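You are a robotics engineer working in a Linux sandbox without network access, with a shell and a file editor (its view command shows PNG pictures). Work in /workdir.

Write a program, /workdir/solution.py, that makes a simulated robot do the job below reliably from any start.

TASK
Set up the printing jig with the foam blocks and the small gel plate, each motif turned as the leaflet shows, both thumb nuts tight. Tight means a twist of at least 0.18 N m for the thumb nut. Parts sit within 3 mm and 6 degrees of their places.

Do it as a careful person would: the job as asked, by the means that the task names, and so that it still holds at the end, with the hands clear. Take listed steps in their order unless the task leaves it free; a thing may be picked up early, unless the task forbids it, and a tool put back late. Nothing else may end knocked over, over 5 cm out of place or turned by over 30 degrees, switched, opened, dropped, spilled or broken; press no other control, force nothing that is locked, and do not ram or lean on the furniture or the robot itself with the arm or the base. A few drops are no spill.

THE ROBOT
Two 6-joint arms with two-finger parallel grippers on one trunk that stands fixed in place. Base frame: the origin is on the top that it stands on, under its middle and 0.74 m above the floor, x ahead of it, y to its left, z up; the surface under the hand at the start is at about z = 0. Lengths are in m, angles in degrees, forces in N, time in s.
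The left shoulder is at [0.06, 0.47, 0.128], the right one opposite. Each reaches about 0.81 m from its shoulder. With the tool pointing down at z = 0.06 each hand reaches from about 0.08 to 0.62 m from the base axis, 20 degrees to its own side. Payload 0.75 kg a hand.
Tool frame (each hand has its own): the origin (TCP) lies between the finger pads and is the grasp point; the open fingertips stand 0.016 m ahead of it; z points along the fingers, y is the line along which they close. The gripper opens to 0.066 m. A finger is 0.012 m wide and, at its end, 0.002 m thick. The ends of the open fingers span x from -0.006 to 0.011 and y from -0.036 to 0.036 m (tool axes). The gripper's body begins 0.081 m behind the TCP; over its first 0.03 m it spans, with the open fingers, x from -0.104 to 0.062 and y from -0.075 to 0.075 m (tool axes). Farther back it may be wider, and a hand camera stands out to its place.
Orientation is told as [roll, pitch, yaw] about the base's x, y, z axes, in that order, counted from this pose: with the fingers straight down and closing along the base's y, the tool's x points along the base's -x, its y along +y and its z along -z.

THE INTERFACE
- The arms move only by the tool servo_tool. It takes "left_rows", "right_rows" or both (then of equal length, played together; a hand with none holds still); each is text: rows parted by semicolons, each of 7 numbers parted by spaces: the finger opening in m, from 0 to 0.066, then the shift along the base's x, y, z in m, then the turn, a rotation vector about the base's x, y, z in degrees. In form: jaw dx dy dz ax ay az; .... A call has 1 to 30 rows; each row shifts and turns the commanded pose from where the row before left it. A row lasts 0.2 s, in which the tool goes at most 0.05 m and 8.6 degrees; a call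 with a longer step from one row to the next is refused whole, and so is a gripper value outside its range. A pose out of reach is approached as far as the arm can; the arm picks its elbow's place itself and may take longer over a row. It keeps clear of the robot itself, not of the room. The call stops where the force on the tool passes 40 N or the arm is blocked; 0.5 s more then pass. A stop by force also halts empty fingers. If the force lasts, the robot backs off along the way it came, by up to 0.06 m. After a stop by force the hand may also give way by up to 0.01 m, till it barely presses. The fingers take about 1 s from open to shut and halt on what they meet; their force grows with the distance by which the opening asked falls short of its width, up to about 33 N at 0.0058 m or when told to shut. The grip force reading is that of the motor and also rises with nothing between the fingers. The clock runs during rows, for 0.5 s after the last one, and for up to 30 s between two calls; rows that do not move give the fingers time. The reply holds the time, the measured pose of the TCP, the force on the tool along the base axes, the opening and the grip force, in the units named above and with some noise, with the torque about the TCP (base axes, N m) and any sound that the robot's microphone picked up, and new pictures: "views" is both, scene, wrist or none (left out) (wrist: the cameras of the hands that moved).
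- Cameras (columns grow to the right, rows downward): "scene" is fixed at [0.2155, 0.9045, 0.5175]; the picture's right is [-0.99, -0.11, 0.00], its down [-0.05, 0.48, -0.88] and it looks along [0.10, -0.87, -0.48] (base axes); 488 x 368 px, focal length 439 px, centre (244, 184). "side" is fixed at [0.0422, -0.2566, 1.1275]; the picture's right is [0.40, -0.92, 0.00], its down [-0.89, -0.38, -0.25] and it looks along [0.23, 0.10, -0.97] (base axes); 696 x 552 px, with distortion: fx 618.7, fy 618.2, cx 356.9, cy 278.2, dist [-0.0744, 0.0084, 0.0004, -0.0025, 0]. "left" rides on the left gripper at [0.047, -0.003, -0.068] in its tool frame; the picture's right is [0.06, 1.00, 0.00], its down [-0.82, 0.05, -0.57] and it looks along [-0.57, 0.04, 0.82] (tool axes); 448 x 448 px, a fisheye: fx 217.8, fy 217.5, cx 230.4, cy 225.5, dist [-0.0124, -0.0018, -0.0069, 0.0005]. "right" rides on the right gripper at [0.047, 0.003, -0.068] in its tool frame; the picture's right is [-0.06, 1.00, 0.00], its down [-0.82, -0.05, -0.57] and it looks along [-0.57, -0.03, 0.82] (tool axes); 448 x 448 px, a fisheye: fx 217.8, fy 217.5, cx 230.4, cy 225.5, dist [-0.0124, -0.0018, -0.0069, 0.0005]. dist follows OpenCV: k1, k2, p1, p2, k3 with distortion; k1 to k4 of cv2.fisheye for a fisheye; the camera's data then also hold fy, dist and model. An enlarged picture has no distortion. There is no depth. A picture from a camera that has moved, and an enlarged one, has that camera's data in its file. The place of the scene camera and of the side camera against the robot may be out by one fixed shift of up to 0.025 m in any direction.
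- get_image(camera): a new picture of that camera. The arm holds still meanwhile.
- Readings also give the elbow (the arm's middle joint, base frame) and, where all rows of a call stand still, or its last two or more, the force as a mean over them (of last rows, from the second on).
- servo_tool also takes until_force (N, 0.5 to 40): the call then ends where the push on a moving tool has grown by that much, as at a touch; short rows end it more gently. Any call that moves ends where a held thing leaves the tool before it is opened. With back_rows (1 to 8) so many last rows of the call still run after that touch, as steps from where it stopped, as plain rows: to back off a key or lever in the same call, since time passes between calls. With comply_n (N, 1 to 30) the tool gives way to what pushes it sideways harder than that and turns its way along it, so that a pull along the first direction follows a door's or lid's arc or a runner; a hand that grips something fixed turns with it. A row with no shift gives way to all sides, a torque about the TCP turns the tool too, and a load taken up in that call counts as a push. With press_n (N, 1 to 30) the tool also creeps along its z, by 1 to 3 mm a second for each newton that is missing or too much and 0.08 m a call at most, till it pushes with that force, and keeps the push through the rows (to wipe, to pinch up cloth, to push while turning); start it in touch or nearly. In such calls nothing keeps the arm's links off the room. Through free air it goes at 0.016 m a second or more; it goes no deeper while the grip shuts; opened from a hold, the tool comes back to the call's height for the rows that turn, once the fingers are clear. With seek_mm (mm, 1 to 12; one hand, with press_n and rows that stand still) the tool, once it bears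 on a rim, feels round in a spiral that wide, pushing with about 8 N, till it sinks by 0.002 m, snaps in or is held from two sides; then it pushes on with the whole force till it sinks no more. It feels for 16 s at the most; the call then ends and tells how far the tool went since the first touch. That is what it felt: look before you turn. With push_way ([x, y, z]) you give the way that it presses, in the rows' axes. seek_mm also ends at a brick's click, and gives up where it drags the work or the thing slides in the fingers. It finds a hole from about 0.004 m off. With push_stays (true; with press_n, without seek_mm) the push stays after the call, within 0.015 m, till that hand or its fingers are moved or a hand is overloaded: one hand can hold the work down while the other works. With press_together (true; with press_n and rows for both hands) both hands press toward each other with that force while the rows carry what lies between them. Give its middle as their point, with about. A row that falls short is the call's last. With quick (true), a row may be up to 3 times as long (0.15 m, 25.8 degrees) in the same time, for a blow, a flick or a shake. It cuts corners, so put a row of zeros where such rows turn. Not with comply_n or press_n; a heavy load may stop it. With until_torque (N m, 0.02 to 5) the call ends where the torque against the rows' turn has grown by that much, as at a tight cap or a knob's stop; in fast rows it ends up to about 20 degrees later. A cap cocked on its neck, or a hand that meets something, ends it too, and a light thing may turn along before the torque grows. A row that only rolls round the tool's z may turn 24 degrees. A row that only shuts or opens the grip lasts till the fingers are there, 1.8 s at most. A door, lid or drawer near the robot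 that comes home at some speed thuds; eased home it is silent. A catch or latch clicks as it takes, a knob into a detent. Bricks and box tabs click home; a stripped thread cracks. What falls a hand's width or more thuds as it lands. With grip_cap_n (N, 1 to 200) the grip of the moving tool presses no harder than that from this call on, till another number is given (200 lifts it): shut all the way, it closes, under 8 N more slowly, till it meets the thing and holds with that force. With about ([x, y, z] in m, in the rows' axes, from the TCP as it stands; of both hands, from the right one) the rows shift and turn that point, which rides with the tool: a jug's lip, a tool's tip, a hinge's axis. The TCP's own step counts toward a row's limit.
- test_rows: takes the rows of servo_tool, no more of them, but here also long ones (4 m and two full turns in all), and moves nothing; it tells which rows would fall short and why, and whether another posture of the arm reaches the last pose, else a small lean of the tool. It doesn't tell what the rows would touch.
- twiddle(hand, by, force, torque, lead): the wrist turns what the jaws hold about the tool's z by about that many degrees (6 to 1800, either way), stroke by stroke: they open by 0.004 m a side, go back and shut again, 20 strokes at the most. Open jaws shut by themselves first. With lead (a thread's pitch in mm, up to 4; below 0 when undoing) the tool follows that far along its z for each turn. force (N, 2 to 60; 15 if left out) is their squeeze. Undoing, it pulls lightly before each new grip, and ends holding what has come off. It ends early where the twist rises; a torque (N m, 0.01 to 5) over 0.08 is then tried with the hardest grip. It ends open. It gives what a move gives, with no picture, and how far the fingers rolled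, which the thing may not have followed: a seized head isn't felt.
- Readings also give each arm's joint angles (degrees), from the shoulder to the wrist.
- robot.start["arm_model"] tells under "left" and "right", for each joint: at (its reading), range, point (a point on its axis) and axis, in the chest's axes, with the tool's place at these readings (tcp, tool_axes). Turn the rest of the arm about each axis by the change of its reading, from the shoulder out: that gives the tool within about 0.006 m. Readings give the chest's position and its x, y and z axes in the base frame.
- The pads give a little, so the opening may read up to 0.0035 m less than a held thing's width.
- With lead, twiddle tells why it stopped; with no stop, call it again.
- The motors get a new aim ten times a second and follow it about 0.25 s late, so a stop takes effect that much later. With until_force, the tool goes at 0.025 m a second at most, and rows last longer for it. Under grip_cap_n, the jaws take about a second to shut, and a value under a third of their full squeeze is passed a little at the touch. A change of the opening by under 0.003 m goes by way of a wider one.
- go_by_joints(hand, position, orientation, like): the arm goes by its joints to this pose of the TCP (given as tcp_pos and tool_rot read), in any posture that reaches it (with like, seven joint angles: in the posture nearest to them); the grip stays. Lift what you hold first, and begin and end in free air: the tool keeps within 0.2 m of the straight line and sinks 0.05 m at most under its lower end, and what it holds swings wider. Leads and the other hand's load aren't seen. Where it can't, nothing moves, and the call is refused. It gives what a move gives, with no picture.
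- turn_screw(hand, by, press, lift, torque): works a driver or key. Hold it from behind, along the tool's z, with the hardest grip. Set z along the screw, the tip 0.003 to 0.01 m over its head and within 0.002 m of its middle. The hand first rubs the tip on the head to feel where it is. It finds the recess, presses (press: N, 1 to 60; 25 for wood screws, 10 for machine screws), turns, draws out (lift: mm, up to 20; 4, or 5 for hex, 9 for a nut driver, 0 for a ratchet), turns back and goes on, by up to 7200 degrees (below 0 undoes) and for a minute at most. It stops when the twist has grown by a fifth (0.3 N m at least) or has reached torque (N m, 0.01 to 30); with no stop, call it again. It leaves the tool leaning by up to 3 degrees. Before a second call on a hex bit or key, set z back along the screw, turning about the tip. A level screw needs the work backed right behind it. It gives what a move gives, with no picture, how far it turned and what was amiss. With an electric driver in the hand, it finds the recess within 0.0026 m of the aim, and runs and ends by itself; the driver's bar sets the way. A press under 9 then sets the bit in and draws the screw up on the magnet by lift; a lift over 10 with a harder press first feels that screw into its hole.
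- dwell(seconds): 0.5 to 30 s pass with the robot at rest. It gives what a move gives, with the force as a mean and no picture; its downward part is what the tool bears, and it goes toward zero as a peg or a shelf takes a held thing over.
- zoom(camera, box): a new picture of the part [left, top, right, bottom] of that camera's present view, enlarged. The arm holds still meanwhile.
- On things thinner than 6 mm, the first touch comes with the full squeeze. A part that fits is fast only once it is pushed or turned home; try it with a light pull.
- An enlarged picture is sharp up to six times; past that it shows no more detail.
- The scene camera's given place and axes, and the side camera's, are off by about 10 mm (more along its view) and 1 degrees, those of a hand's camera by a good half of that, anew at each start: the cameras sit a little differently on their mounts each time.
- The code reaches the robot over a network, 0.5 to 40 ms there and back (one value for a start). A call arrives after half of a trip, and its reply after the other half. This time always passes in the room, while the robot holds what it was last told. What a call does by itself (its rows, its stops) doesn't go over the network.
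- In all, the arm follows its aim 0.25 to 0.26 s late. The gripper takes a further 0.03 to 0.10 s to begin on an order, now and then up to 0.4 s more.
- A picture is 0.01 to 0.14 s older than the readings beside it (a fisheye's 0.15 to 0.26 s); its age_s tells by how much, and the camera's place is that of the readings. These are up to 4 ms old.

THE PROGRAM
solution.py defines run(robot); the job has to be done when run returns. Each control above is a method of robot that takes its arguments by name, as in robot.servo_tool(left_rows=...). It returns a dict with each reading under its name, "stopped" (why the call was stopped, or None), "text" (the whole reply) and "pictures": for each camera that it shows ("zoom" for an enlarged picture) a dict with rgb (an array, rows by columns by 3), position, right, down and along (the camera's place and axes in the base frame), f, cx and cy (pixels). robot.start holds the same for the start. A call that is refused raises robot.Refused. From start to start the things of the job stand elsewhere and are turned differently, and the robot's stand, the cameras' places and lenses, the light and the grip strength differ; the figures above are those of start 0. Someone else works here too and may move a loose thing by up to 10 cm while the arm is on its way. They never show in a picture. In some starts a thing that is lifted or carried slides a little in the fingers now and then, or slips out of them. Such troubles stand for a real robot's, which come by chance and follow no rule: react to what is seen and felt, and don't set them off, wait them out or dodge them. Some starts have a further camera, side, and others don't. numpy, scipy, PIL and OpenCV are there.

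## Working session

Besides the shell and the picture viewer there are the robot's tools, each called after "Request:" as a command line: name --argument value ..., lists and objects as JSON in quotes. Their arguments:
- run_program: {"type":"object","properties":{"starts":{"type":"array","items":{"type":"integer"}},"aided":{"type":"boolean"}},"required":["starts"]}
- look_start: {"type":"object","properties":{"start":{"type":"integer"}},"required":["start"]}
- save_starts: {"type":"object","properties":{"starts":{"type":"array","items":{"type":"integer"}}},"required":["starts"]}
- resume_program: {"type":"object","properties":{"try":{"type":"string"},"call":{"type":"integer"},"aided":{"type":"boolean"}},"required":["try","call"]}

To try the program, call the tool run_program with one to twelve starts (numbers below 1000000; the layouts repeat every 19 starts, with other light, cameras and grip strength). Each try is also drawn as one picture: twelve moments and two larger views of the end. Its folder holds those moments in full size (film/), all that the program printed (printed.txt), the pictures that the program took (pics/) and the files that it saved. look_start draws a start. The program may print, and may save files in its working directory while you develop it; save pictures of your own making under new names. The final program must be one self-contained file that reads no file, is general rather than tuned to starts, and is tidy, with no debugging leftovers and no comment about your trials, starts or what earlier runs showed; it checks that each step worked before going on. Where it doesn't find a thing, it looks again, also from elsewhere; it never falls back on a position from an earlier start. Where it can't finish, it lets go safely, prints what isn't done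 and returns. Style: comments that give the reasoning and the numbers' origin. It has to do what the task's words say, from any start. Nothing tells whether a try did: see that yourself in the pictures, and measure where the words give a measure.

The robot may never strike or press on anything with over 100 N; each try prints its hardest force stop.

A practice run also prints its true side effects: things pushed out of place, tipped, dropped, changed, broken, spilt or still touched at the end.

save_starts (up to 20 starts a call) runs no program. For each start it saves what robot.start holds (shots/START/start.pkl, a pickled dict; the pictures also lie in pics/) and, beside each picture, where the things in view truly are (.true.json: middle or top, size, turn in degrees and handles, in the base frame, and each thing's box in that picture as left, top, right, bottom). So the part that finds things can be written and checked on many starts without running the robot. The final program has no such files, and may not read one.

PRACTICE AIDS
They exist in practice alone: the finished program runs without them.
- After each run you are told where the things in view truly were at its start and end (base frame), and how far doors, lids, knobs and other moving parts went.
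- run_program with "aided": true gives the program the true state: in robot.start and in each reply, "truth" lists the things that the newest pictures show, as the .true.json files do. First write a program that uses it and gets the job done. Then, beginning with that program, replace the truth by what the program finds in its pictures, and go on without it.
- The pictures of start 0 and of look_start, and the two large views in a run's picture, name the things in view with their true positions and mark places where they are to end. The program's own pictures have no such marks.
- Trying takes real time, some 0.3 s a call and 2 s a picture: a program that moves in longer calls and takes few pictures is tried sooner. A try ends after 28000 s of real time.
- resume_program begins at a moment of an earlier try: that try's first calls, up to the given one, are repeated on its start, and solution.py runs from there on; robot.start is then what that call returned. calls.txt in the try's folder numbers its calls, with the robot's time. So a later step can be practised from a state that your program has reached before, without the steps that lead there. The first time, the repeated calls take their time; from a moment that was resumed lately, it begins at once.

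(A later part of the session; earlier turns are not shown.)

View /workdir/dev/leaf.png

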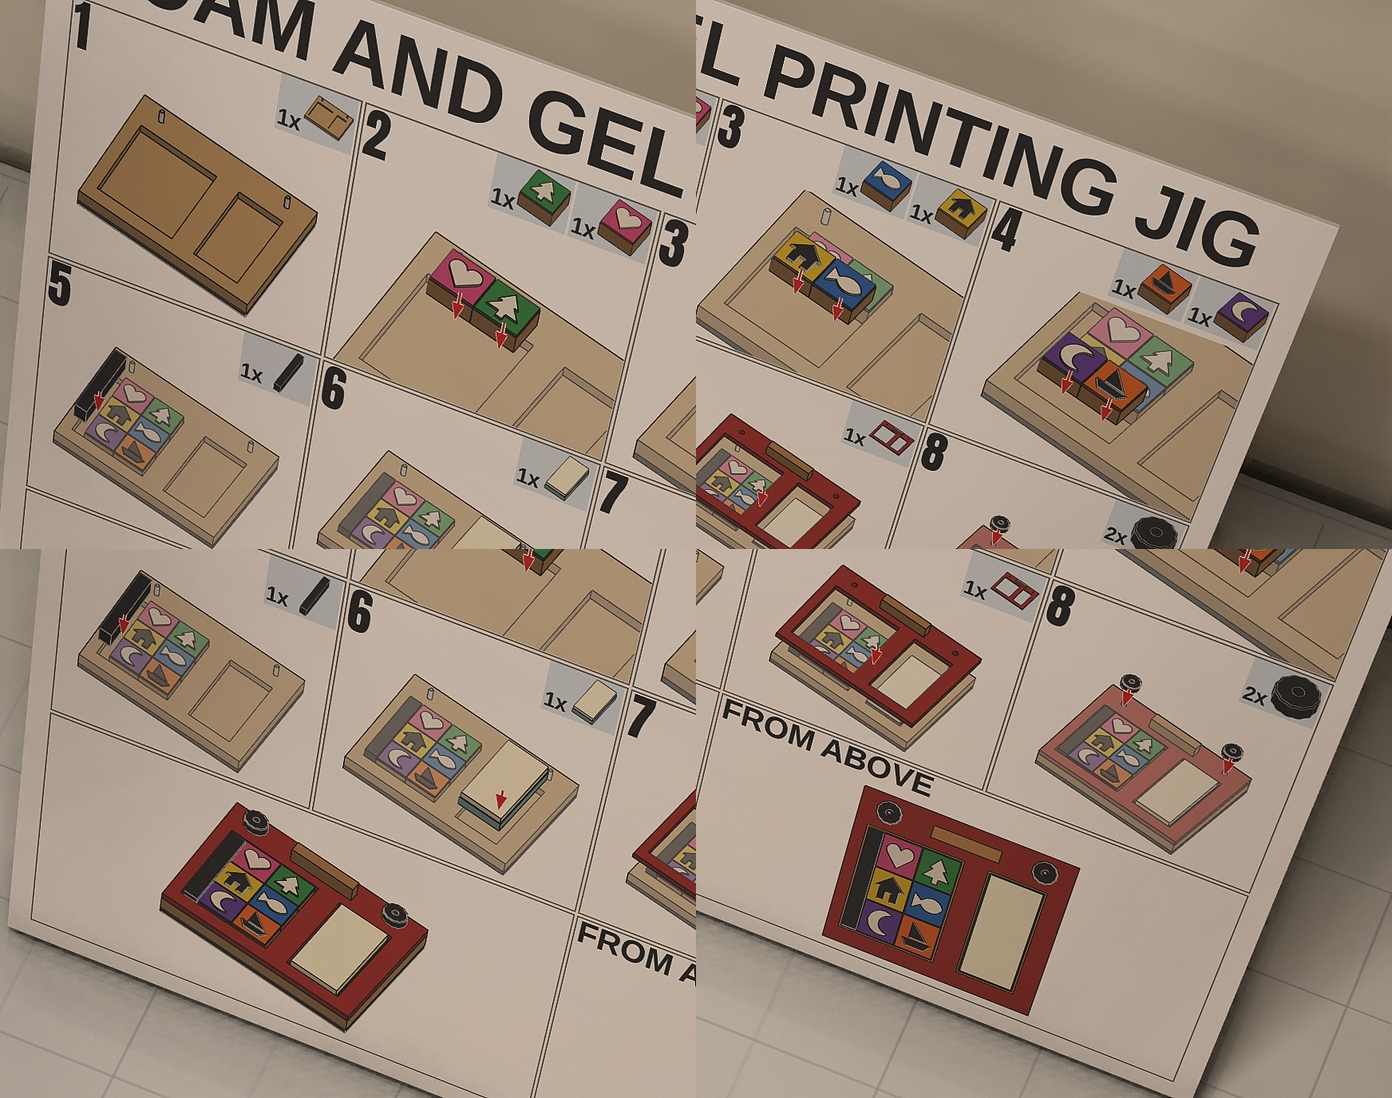

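```bash
cd /workdir && cat build.py && wc -l src/* && ls runs | tail -5
```

```text
"""build.py [final | main.py]: joins src/*.py into solution.py"""
import glob,sys,re
arg=sys.argv[1] if len(sys.argv)>1 else None
files=sorted(glob.glob('/workdir/src/[0-8]*.py'))
files+=[arg] if arg and arg!='final' else sorted(glob.glob('/workdir/src/9*.py'))
text=''.join(open(f).read() for f in files)
if arg=='final':
    text=''.join(l for l in text.splitlines(True) if '#DBG' not in l)
else:
    text+='\n\n'+open('/workdir/dev/dbg.py').read()
compile(text,'solution.py','exec')
open('/workdir/solution.py','w').write(text);print(len(text.splitlines()),'lines')
    93 src/10_geom.py
     8 src/15_setback.py
   184 src/20_shapes.py
   227 src/30_vision.py
   227 src/40_arm.py
   133 src/50_parts.py
    34 src/55_calib.py
   113 src/60_scene.py
   215 src/65_plan.py
   265 src/70_moves.py
   383 src/75_fitting.py
    18 src/90_main.py
  1900 total
034_start76
034_start77
034_start78
034_start79
034_start80
```

```bash
cd /workdir && cat src/10_geom.py src/15_setback.py src/20_shapes.py src/30_vision.py
```

```text
import copy
from contextlib import suppress
from itertools import islice

import cv2
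import numpy as np
from scipy.optimize import least_squares
from scipy.spatial.transform import Rotation

MM = 1e-3
DEG = np.pi / 180
UP = np.array([0.0, 0.0, 1.0])


# ---------------------------------------------------------------- rigid motions

def pose(R=None, p=(0, 0, 0)):
    T = np.eye(4)
    if R is not None:
        T[:3, :3] = R
    T[:3, 3] = p
    return T


def shift(x=0.0, y=0.0, z=0.0):
    return pose(None, (x, y, z))


def raised(T, height):
    return shift(z=height) @ T


def rx(a):
    c, s = np.cos(a), np.sin(a)
    return np.array([[1, 0, 0], [0, c, -s], [0, s, c]])


def ry(a):
    c, s = np.cos(a), np.sin(a)
    return np.array([[c, 0, s], [0, 1, 0], [-s, 0, c]])


def rz(a):
    c, s = np.cos(a), np.sin(a)
    return np.array([[c, -s, 0], [s, c, 0], [0, 0, 1]])


def inv(T):
    R = T[:3, :3].T
    return pose(R, -R @ T[:3, 3])


def apply(T, P):
    return np.asarray(P) @ T[:3, :3].T + T[:3, 3]


def rotvec(R):
    return Rotation.from_matrix(R).as_rotvec()


def twist(x):
    """The motion with rotation vector x[:3] and shift x[3:]."""
    return pose(cv2.Rodrigues(np.asarray(x[:3], float))[0], x[3:6])


def untwist(T):
    return np.r_[rotvec(T[:3, :3]), T[:3, 3]]


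def blend(A, B, s):
    """The pose at share s of the straight way from A to B."""
    return A @ twist(s * untwist(inv(A) @ B))


def yaw_of(T):
    return np.arctan2(T[1, 0], T[0, 0])


def tilt_of(T):
    return np.arccos(np.clip(T[2, 2], -1, 1))


def flat(x, y, z, yaw):
    return pose(rz(yaw), (x, y, z))


def wrap(a, period=2 * np.pi):
    return (a + period / 2) % period - period / 2


def unit(v):
    return v / (np.linalg.norm(v, axis=-1, keepdims=True) + 1e-12)



class Setback(Exception):
    """A step didn't work out; the caller looks again and tries anew."""


class Lost(Setback):
    """A search of the whole table has not found a thing."""

# ---------------------------------------------------------------- the parts
# Sizes are in mm, measured once from close pictures of the parts. Each part's frame has z up.
# The jig's has its origin in the middle of its top face, x to the small pocket, y to the studs.

def rectangle(x0, x1, y0, y1):
    return [(x0, y0), (x1, y0), (x1, y1), (x0, y1)]


def circle(x, y, r, n=24):
    return [(x + r * np.cos(a), y + r * np.sin(a)) for a in np.arange(n) * 2 * np.pi / n]


def mirrored(half):
    """A whole outline from its right half, which runs upward and begins and ends on x = 0."""
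    return half + [(-x, y) for x, y in half[-2:0:-1]]


def turned(outline):
    """An outline turned a quarter turn clockwise."""
    return [(y, -x) for x, y in outline]


class Prism:
    """An upright prism, or a hole of that form, as the edges that a camera would see of it.

    Without creases only its silhouette counts; radius is the rounding of its edges. cue names a
    quality of colour (see View.cue) that is greater inside the outline, or outside it if reverse."""

    def __init__(self, corners, bottom, top, step, cue=None, reverse=False, hole=False, creases=False,
                 foot=True, uprights=False, radius=0.0):
        self.corners = np.array(corners, float) * MM
        self.cue, self.sense = cue, -1 if reverse else 1
        self.bottom, self.top, self.radius = bottom * MM, top * MM, radius * MM
        self.hole, self.creases, self.foot, self.uprights = hole, creases, foot, uprights
        sides = np.roll(self.corners, -1, 0) - self.corners
        counts = np.maximum(1, np.round(np.linalg.norm(sides, axis=1) / (step * MM))).astype(int)
        self.side = np.repeat(np.arange(len(sides)), counts)
        share = np.concatenate([(np.arange(n) + 0.5) / n for n in counts])
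        self.xy = self.corners[self.side] + share[:, None] * sides[self.side]
        self.along = np.c_[unit(sides), np.zeros(len(sides))]
        self.normal = np.cross(self.along, UP) * (-1 if hole else 1)
        n = max(2, round((top - bottom) / step))
        self.levels = self.bottom + (self.top - self.bottom) * (np.arange(n) + 0.5) / n

    def moved(self, by):
        new = copy.copy(self)
        new.corners, new.xy = self.corners + by[:2], self.xy + by[:2]
        new.bottom, new.top, new.levels = self.bottom + by[2], self.top + by[2], self.levels + by[2]
        return new

    def edges(self, eye):
        """Points on the edges seen from eye, the edges' directions, and directions out of the outline."""
        facing = ((eye[:2] - self.corners) * self.normal[:, :2]).sum(1) > 0
        rows = []
        for z, way, cap_seen in ((self.top, 1, eye[2] > self.top), (self.bottom, -1, eye[2] < self.bottom)):
            use = ((facing | cap_seen) if self.creases else (facing != cap_seen))[self.side]
            P = np.c_[self.xy, np.full(len(self.xy), z)]
            if way < 0:
                use &= self.foot
                if self.hole:  # the floor's edge shows only through the opening
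                    at_rim = P + (eye - P) * (self.top - z) / max(eye[2] - z, MM)
                    use &= ((at_rim[:, :2] > self.corners.min(0)) & (at_rim[:, :2] < self.corners.max(0))).all(1)
            rows.append(np.c_[P, self.along[self.side], self.normal[self.side] + way * UP][use])
        if self.uprights:
            for i in np.flatnonzero(facing != np.roll(facing, 1)):
                out = self.normal[i] + self.normal[i - 1]
                rows.append([np.r_[self.corners[i], z, UP, out] for z in self.levels])
        P, D, out = np.split(np.vstack(rows), 3, axis=1)
        if self.radius:
            across = unit(np.cross(D, eye - P))
            P = P + self.radius * (across * np.sign((across * out).sum(1, keepdims=True)) - out)
        return P, D, out * (-1 if self.hole else 1)


class Shape:
    """A part: prisms for its edges, and boxes (x0, x1, y0, y1, z0, z1) for its bulk."""

    def __init__(self, prisms, boxes, clear=False):
        self.prisms, self.cues, self.clear = prisms, [(p.cue, p.sense) for p in prisms], clear
        self.boxes = np.array(boxes, float).reshape(-1, 3, 2) * MM
        self.low, self.high = self.boxes[:, :, 0].min(0), self.boxes[:, :, 1].max(0)

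    def joined(self, other, at):
        return Shape(self.prisms + [p.moved(at) for p in other.prisms],
                     np.vstack([self.boxes, other.boxes + at[:, None]]) / MM)

    def edges(self, eye):
        """As Prism.edges, for all that the part doesn't hide itself, with each point's prism."""
        found = [p.edges(eye) for p in self.prisms]
        P, D, out = (np.vstack(a) for a in zip(*found))
        owner = np.repeat(np.arange(len(found)), [len(f[0]) for f in found])
        keep = self.clear | ~self.hides(P, eye, -1.2 * MM)
        return P[keep], D[keep], out[keep], owner[keep]

    def hides(self, P, eye, grown):
        """Which of the points this part, grown by so much, hides from eye (all in its frame)."""
        ray = (eye - P)[:, None]
        ray = np.where(np.abs(ray) < 1e-9, 1e-9, ray)
        a = (self.boxes[:, :, 0] - grown - P[:, None]) / ray
        b = (self.boxes[:, :, 1] + grown - P[:, None]) / ray
        enter, leave = np.minimum(a, b).max(2), np.maximum(a, b).min(2)
        return ((enter < leave) & (leave > 0) & (enter < 1)).any(1)

    def distance(self, P):
        """Distance of points (in its frame) from the part; negative inside it."""
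        d = np.maximum(self.boxes[:, :, 0] - P[:, None], P[:, None] - self.boxes[:, :, 1])
        return (np.linalg.norm(np.maximum(d, 0), axis=2) + np.minimum(d.max(2), 0)).min(1)

    def points(self, step=12 * MM):
        """A grid of points over the part's boxes."""
        return np.vstack([grid(box, step) for box in self.boxes])


def grid(box, step):
    axes = [np.linspace(a, b, int(np.ceil((b - a) / step)) + 1) for a, b in box]
    return np.stack(np.meshgrid(*axes), -1).reshape(-1, 3)


BOARD_Z = 6 * MM             # the work board's top over the table
JIG_Z = BOARD_Z + 22 * MM    # the jig's top
BIG = (-94.8, 1.75, -71.35, 49.4)
SMALL = (30.15, 86.85, -71.35, 49.4)
STUDS = ((-80, 72), (80, 72))
STUD_TOP = 16 * MM
BLOCK_TOP = 12.5 * MM        # the seated blocks' motifs
PLATE = 8 * MM               # the frame's thickness

JIG = Shape(
    [Prism(rectangle(-110, 110, -91, 91), -15, 0, 6, creases=True)]
    + [Prism(rectangle(*p), -9, 0, 4, hole=True, creases=True) for p in (BIG, SMALL)],
    [(-110, 110, -91, 91, -22, -9), (-110, 110, -91, BIG[2], -9, 0), (-110, 110, BIG[3], 91, -9, 0),
     (-110, BIG[0], -91, 91, -9, 0), (BIG[1], SMALL[0], -91, 91, -9, 0), (SMALL[1], 110, -91, 91, -9, 0)]
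    + [(x - 3, x + 3, y - 3, y + 3, 0, 16) for x, y in STUDS])
JIG_OUTLINE = Shape([Prism(rectangle(-110, 110, -91, 91), -15, 0, 6, 'wood')], [(-110, 110, -91, 91, -15, 0)])

# The frame's origin is in the middle of its plate's top face; its windows are 2 mm wider than the pockets.
WINDOWS = ((-97.0, 3.6, -73.5, 51.4), (28.0, 88.9, -73.5, 51.4))
FRAME_BOXES = [(-110, 110, -91, -73.5, -8, 0), (-110, 110, 51.4, 91, -8, 0), (-110, -97, -91, 91, -8, 0),
               (3.6, 28, -91, 91, -8, 0), (88.9, 110, -91, 91, -8, 0), (-35, 35, 63, 77, 0, 18)]
FRAME = Shape(
    [Prism(rectangle(-110, 110, -91, 91), -8, 0, 5, creases=True),
     Prism(rectangle(-35, 35, 63, 77), 0, 18, 4, 'frame', reverse=True, radius=0.5)]
    + [Prism(rectangle(*w), -8, 0, 5, hole=True, creases=True) for w in WINDOWS]
    + [Prism(circle(x, y, 3.55, 10), -8, 0, 4, hole=True, creases=True, foot=False) for x, y in STUDS], FRAME_BOXES)
FRAME_OUTLINE = Shape(
    [Prism(rectangle(-110, 110, -91, 91), -8, 0, 6, 'frame')]
    + [Prism(rectangle(*w), -8, 0, 6, 'frame', reverse=True, hole=True) for w in WINDOWS], FRAME_BOXES)

# The motifs, upright as on the leaflet: black on house and boat, else white.
# A block's origin is in the middle of its coloured sheet.
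MOTIFS = {
    'heart': [mirrored([(0, -14.3), (12.8, 0.4), (14.0, 2.6), (14.3, 4.9), (13.2, 9.0), (11.4, 10.7), (9.5, 11.9),
                        (6.8, 12.2), (4.1, 11.5), (1.2, 9.1), (0, 6.9)])],
    'tree': [mirrored([(0, -15.1), (3.1, -15.1), (3.1, -9.1), (14.1, -9.1), (5.2, 2.0), (9.2, 2.0), (0, 15.2)])],
    'house': [mirrored([(0, -4.1), (2.7, -4.1), (2.7, -14.2), (10.3, -14.2), (10.3, 1.1), (15.2, 1.1), (0, 15.2)])],
    'fish': [turned(mirrored([(0, -15.2), (9.1, -15.2), (2.6, -7.1), (6.9, -2.3), (8.1, 0.7), (8.6, 4.9), (8.0, 7.7),
                              (6.5, 10.9), (4.1, 13.6), (0, 16.1)]))],
    'moon': [turned(mirrored([(0, -12.5), (4.7, -11.7), (8.8, -9.7), (11.6, -6.8), (13.5, -3.8), (14.5, 0), (14.6, 3.9),
                              (13.8, 6.8), (12.0, 10.5), (10.4, 6.3), (8.7, 3.3), (5.1, 0.3), (0, -0.8)]))],
    'boat': [[(-9.2, -13.8), (9.2, -13.8), (15.1, -5.9), (-15.1, -5.9)], [(-8.0, -3.9), (11.0, -3.9), (-8.0, 15.1)]],
}
BLOCKS = {name: Shape([Prism(rectangle(-19.4, 19.4, -19.4, 19.4), -1.8, 0, 2.5, name)]
                      + [Prism(m, 0, 2, 2.5, 'dark', reverse=name not in ('house', 'boat')) for m in motif],
                      [(-20, 20, -20, 20, -20, 0)])
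          for name, motif in MOTIFS.items()}

# The bar's origin is in the middle of its top; the gel plate's is on its green carrier, under the clear gel.
BAR = Shape([Prism(rectangle(-7.55, 7.55, -59, 59), -20, 0, 2.5, 'soot', uprights=True, radius=1.5)],
            [(-8, 8, -59, 59, -20, 0)])
GEL = Shape([Prism(rectangle(-27.7, 27.7, -60, 60), -13, 0, 3, 'gel', uprights=True, radius=1.4),
             Prism(rectangle(-27.1, 27.1, -60.2, 60.2), 0, 8.4, 3, foot=False, radius=4.6)],
            [(-28, 28, -60, 60, -13, 8.5)], clear=True)

# The nut's origin is in the middle of its knob's top; the brass collar is below the knob.
NUTS = ('nut', 'other nut')
NUT = Shape([Prism(circle(0, 0, 12.6), -10, 0, 2.5, 'soot', uprights=True),
             Prism(circle(0, 0, 3.2, 12), -16, 0, 2.5, hole=True, creases=True, foot=False),
             Prism(circle(0, 0, 6.5, 16), -16, -10, 2.5, 'brass', uprights=True)],
            [(-12, 12, -7, 7, -10, 0), (-7, 7, -12, 12, -10, 0), (-10, 10, -10, 10, -10, 0), (-5, 5, -5, 5, -16, -10)])

# The part of a stud that stands out of the frame, seen from the origin of its seated nut.
STUD = Shape([Prism(circle(0, 0, 3, 20), -16, -8, 1, 'frame', reverse=True, foot=False, uprights=True, radius=0.8)],
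             [(-2, 2, -2, 2, -16, -8)])


# ---------------------------------------------------------------- seeing

# The parts' colours as chroma (see View): measured against the white board, so that light and cast drop out.
COLOURS = {
    'heart': (.13, -.13, 0), 'tree': (-.12, .16, -.05), 'house': (.16, .08, -.23), 'fish': (-.19, -.03, .22),
    'moon': (-.02, -.12, .15), 'boat': (.24, -.03, -.21), 'wood': (.07, 0, -.07), 'frame': (.18, -.09, -.09),
    'brass': (.14, .04, -.18),
}
GREEN = np.float32([0, 1, 0.14]) / 0.018  # 1 on the gel plate; 0 on the board and on the bluish table

# Corners of one finger in the tool frame, y counted outward from its pad (mm, from the hand's own pictures).
FINGER = np.array([(8.8, 1.7, 13.7), (19, 24.9, -38.4), (8.4, -0.3, 13.2), (-0.9, -0.2, 13.9), (-26.8, 7, -56),
                   (24.4, 25.8, -44.5), (24.3, 26.3, -57.7), (-18.7, 7.7, -72.5), (20.1, 5, -41.6)]) * MM
CARRIAGE = np.array([(x, y, z) for x in (-24, 25) for y in (14, 75) for z in (-41, -75)]) * MM


def both_fingers(P, opening):
    return [(P + (0, opening / 2, 0)) * (1, side, 1) for side in (-1, 1)]


class Fingers:
    """The three edges of each finger that always stand out against the background, as a shape to be fitted."""
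    cues = [('black', 1)]

    def __init__(self, opening):
        rows = []
        for corners, side in zip(both_fingers(FINGER, opening), (-1, 1)):
            for a, b, shares, out in ((0, 1, np.linspace(.04, .85, 20), (0, side, 0)),
                                      (2, 3, np.linspace(.2, .8, 6), (0, -side, 1)),
                                      (3, 4, np.linspace(.04, .9, 20), (0, -side, 0))):
                line = corners[b] - corners[a]
                rows += [np.r_[corners[a] + s * line, unit(line), out] for s in shares]
        self.lines = np.split(np.array(rows), 3, axis=1)

    def edges(self, eye):
        return (*self.lines, np.zeros(len(self.lines[0]), int))


class View:
    """One picture of a hand's camera, whose pose is eye. white is the board's colour in that camera."""

    def __init__(self, picture, eye, white):
        self.rgb, self.eye = picture['rgb'], eye
        self.focal = np.array([picture['f'], picture.get('fy', picture['f'])])
        self.centre = np.array([picture['cx'], picture['cy']]) - 0.5  # OpenCV counts from the first pixel's middle
        self.fisheye = picture['dist'] if picture.get('model') == 'fisheye' else None
        self.clear = np.zeros(self.rgb.shape[:2], np.uint8)
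        self.clear[3:-3, 3:-3] = 1
        if self.fisheye is not None:  # outside the lens's circle it is black, and the gripper's body fills its foot
            down, across = (np.indices(self.clear.shape).T - self.centre[::-1]).T / self.focal[0]
            self.clear[(np.hypot(across, down) > 1.02) | (down > 0.68)] = 0
        # The square root evens out the contrast of edges between light and shade.
        self.tone = cv2.GaussianBlur(np.sqrt(self.rgb.astype(np.float32) / 255), (0, 0), 0.6)
        balanced = self.tone ** 2 / np.float32(white)
        balanced /= max(np.percentile(balanced.min(2)[self.clear > 0], 90), 0.05)
        self.light = balanced.mean(2)
        self.chroma = (balanced - self.light[..., None]) / (3 * self.light[..., None] + 0.15)
        self.cues = {}

    def project(self, P):
        """The pixels of points given in the camera's frame."""
        xy, z = P[..., :2], P[..., 2:]
        if self.fisheye is None:
            return self.focal * xy / np.maximum(z, MM) + self.centre
        r = np.linalg.norm(xy, axis=-1, keepdims=True) + 1e-12
        angle = np.minimum(np.arctan2(r, z), 1.45)  # the lens's polynomial holds no farther
        return self.focal * xy / r * angle * np.polyval([*self.fisheye[::-1], 1], angle ** 2) + self.centre

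    def pixels(self, P):
        return self.project(apply(inv(self.eye), P))

    @staticmethod
    def sample(image, uv, how=cv2.INTER_CUBIC):
        return cv2.remap(image, np.clip(uv, -9, 9999).astype(np.float32), None, how)

    def shows(self, uv):
        column, row = np.moveaxis(np.clip(np.round(uv), 0, np.array(self.clear.shape[::-1]) - 1).astype(int), -1, 0)
        return self.clear[row, column] > 0

    def cover(self, corners, margin):
        """Leave out the part of the picture that a convex body with these corners takes up."""
        between = np.linspace(corners[:, None], corners[None], 6).reshape(-1, 3)
        hull = cv2.convexHull(np.clip(self.pixels(between), -5000, 5000).round().astype(np.int32))
        cv2.fillConvexPoly(self.clear, hull, 0)
        cv2.polylines(self.clear, [hull], True, 0, 2 * margin + 1)

    def cue(self, name):
        """A picture that is about 1 greater on a thing of this colour than on the board."""
        if name not in self.cues:
            if name in COLOURS:
                colour = np.float32(COLOURS[name])
                self.cues[name] = self.chroma @ (colour / (colour @ colour))
            elif name == 'gel':
                self.cues[name] = 0.6 * np.minimum(self.chroma @ GREEN, 1)
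            elif name == 'soot':  # dark and colourless, unlike wood in a shadow
                self.cues[name] = -np.maximum(self.light / 0.6, np.linalg.norm(self.chroma, axis=2) / 0.16).clip(0, 1.2)
            elif name == 'black':  # blind to edges between things that are both lighter than the gripper
                self.cues[name] = -2 * np.minimum(self.tone.max(2), 0.6)
            else:
                self.cues[name] = -2 * self.tone.mean(2)
        return self.cues[name]

    def edges_near(self, shape, T, reach, others):
        """For each point on the edges that the shape at T would show: how it moves across its edge in the
        picture with a small twist of the shape, and the places and weights of the picture's edges within reach."""
        to_camera = inv(self.eye) @ T
        P, D, out, owner = shape.edges(inv(to_camera)[:3, 3])
        keep = self.shows(self.project(apply(to_camera, P)))
        for other, place in others:
            if keep.any():
                keep[keep] = ~other.hides(apply(inv(place) @ T, P[keep]), (inv(place) @ self.eye)[:3, 3], MM)
        steps = np.arange(-reach - 1, reach + 1.01, 0.5)
        if not keep.any():
            return np.zeros((0, 6)), np.zeros((0, len(steps) - 4)), np.zeros((0, len(steps) - 4))
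        P, D, out, owner = P[keep], D[keep], out[keep], owner[keep]
        uv = self.project(apply(to_camera, P))
        slope = np.stack([self.project(apply(to_camera, P + 1e-5 * e)) - uv for e in np.eye(3)], 2) / 1e-5
        along = unit(np.einsum('nij,nj->ni', slope, D))
        normal = along[:, ::-1] * (-1, 1)
        normal *= np.where(np.einsum('ni,nij,nj->n', normal, slope, out) < 0, -1, 1)[:, None]
        pull = np.einsum('ni,nij->nj', normal, slope)
        line = uv[:, None] + steps[:, None] * normal[:, None]
        profile = sum(self.sample(self.tone, line + k * along[:, None]) for k in (-1.2, 0, 1.2)) / 3
        rise = np.linalg.norm(profile[:, 2:] - profile[:, :-2], axis=2)
        before, here, after = rise[:, :-2], rise[:, 1:-1], rise[:, 2:]
        places = steps[2:-2] + 0.5 * np.clip(0.5 * (before - after) / (before - 2 * here + after - 1e-9), -1, 1)
        weights = ((here > before) & (here >= after) & (here > 0.012)) * np.minimum(here / 0.06, 1)
        weights *= self.shows(line[:, 2:-2])
        for i, (name, sense) in enumerate(shape.cues):
            mine = owner == i
            if name and mine.any():
                cue = sum(self.sample(self.cue(name), line[mine] + k * along[mine, None], cv2.INTER_LINEAR)
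                          for k in (-1.2, 1.2)) / 2
                weights[mine] *= np.clip(sense * (cue[:, :-4] - cue[:, 4:]) / 0.15, 0.03, 1)
        return np.c_[np.cross(P, pull), pull], places, weights


class Fit:
    """A shape's pose, with the number of its edge points in view and the share of them that the picture bears out."""

    def __init__(self, T, seen, share):
        self.T, self.seen, self.share = T, seen, share
        self.merit = seen * (share - 0.4)  # edges that aren't there count against a fit


def spread(tilt, turn, sideways, height):
    """How far a pose may be off (degrees and mm), as standard deviations of a twist."""
    return np.array([tilt * DEG, tilt * DEG, turn * DEG, sideways * MM, sideways * MM, height * MM])


def fit(view, shape, expected, doubt, width, others=(), start=None):
    """Move a shape from where it is expected till its edges lie on the picture's.

    Each edge point is drawn to the picture's edges within about width pixels; that width then narrows."""
    T = expected if start is None else start
    for width in [width * 0.6 ** k for k in range(9) if width * 0.6 ** k > 0.8] + [0.7, 0.6]:
        J, places, weights = view.edges_near(shape, T, np.ceil(3 * width), others)
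        moved, x = untwist(inv(expected) @ T), np.zeros(6)
        noise = max(2 * width, 1.5) ** 2  # neighbouring points err alike, so each counts for less than it seems
        for _ in range(4):
            near = weights * np.exp(-0.5 * ((places - (J @ x)[:, None]) / width) ** 2)
            total = near.sum(1)
            trust = total / (total + 0.15) / noise
            aim = (near * places).sum(1) / (total + 1e-9)
            x = np.linalg.solve(J.T @ (J * trust[:, None]) + np.diag(doubt ** -2.0),
                                J.T @ (trust * aim) - moved / doubt ** 2)
        T = T @ twist(x)
    return Fit(T, len(J), (total / (total + 0.15)).mean() if len(J) else 0.0)


def fit_around(view, shape, expected, doubt, width, others=(), tries=8):
    """The best of several fits that start scattered by the doubt, as one alone may stick on wrong edges."""
    scatter = np.random.RandomState(0).randn(tries, 6) * doubt * 0.7
    scatter[0] = 0
    return max((fit(view, shape, expected, doubt, width, others, expected @ twist(x)) for x in scatter),
               key=lambda f: f.merit)


def likeness(view, name):
    """A picture that runs from -1 to 1 with how much each pixel looks like a thing of this colour."""
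    if name not in COLOURS:  # the dark parts and the gel have little colour
        measure = cv2.blur(view.chroma @ GREEN, (3, 3)) / 0.3 - 1.6 if name == 'gel' else -np.log(view.light / 0.42 + 0.01) / 0.5
        return np.clip(np.minimum(measure, (0.1 - np.linalg.norm(view.chroma, axis=2)) / 0.02), -1, 1)
    colour = np.float32(COLOURS[name])
    along = view.cue(name)
    aside = np.linalg.norm(view.chroma - along[..., None] * colour, axis=2) / np.linalg.norm(colour)
    return np.clip(np.minimum((along - 0.5) / 0.2, (0.4 * along - aside) / 0.12), -1, 1)


def ground_grid(area, z, cell):
    x, y = np.meshgrid(np.arange(area[0], area[1], cell), np.arange(area[2], area[3], cell))
    return np.stack([x, y, np.full_like(x, z)], -1)


def match(view, evidence, marks, area, z, cell, yaws, count):
    """Flat poses at height z, with scores up to 1, where the evidence, seen from above, agrees with a pattern.

    marks are the pattern's outlines (mm), each with the evidence due in it; later ones cover earlier ones."""
    radius = int(max(np.linalg.norm(outline, axis=1).max() for outline, _ in marks) * MM / cell) + 1
    ground = ground_grid(np.add(area, np.array([-1, 1, -1, 1]) * radius * cell), z, cell)
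    above = view.sample((evidence * view.clear).astype(np.float32), view.pixels(ground), cv2.INTER_LINEAR)
    # Seen at a flatter angle than 30 degrees, a thing's sides hide its form.
    above *= np.linalg.norm(ground - view.eye[:3, 3], axis=2) < 2 * (view.eye[2, 3] - z)
    patterns = []
    for yaw in yaws:
        pattern = np.zeros((2 * radius + 1,) * 2, np.float32)
        for outline, due in marks:
            corners = np.array(outline) @ rz(yaw)[:2, :2].T * MM / cell + radius
            cv2.fillPoly(pattern, [np.round(corners * 16).astype(np.int32)], due, shift=4)
        # Both signs weigh the same, so that an even patch scores nothing.
        patterns.append(pattern / 2 / np.where(pattern > 0, pattern[pattern > 0].sum(), -pattern[pattern < 0].sum()))
    # Only the places with enough of the colour around them are worth turning the pattern on.
    amount = cv2.boxFilter((above > 0).astype(np.float32), -1, (2 * radius,) * 2, normalize=False)
    worth = amount[radius:-radius, radius:-radius] > 0.35 * (patterns[0] > 0).sum()
    found = []
    for left, top, wide, high, _ in cv2.connectedComponentsWithStats(worth.astype(np.uint8))[2][1:]:
        patch = above[top:top + high + 2 * radius, left:left + wide + 2 * radius]
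        scores = np.array([cv2.matchTemplate(patch, pattern, cv2.TM_CCORR) for pattern in patterns])
        best, turn = scores.max(0), scores.argmax(0)
        for _ in range(count):
            row, column = np.unravel_index(best.argmax(), best.shape)
            found.append((best[row, column], pose(rz(yaws[turn[row, column]]),
                                                  ground[top + row + radius, left + column + radius])))
            cv2.circle(best, (int(column), int(row)), max(3, radius * 2 // 3), -1, -1)
    return sorted(found, key=lambda f: -f[0])[:count]
```

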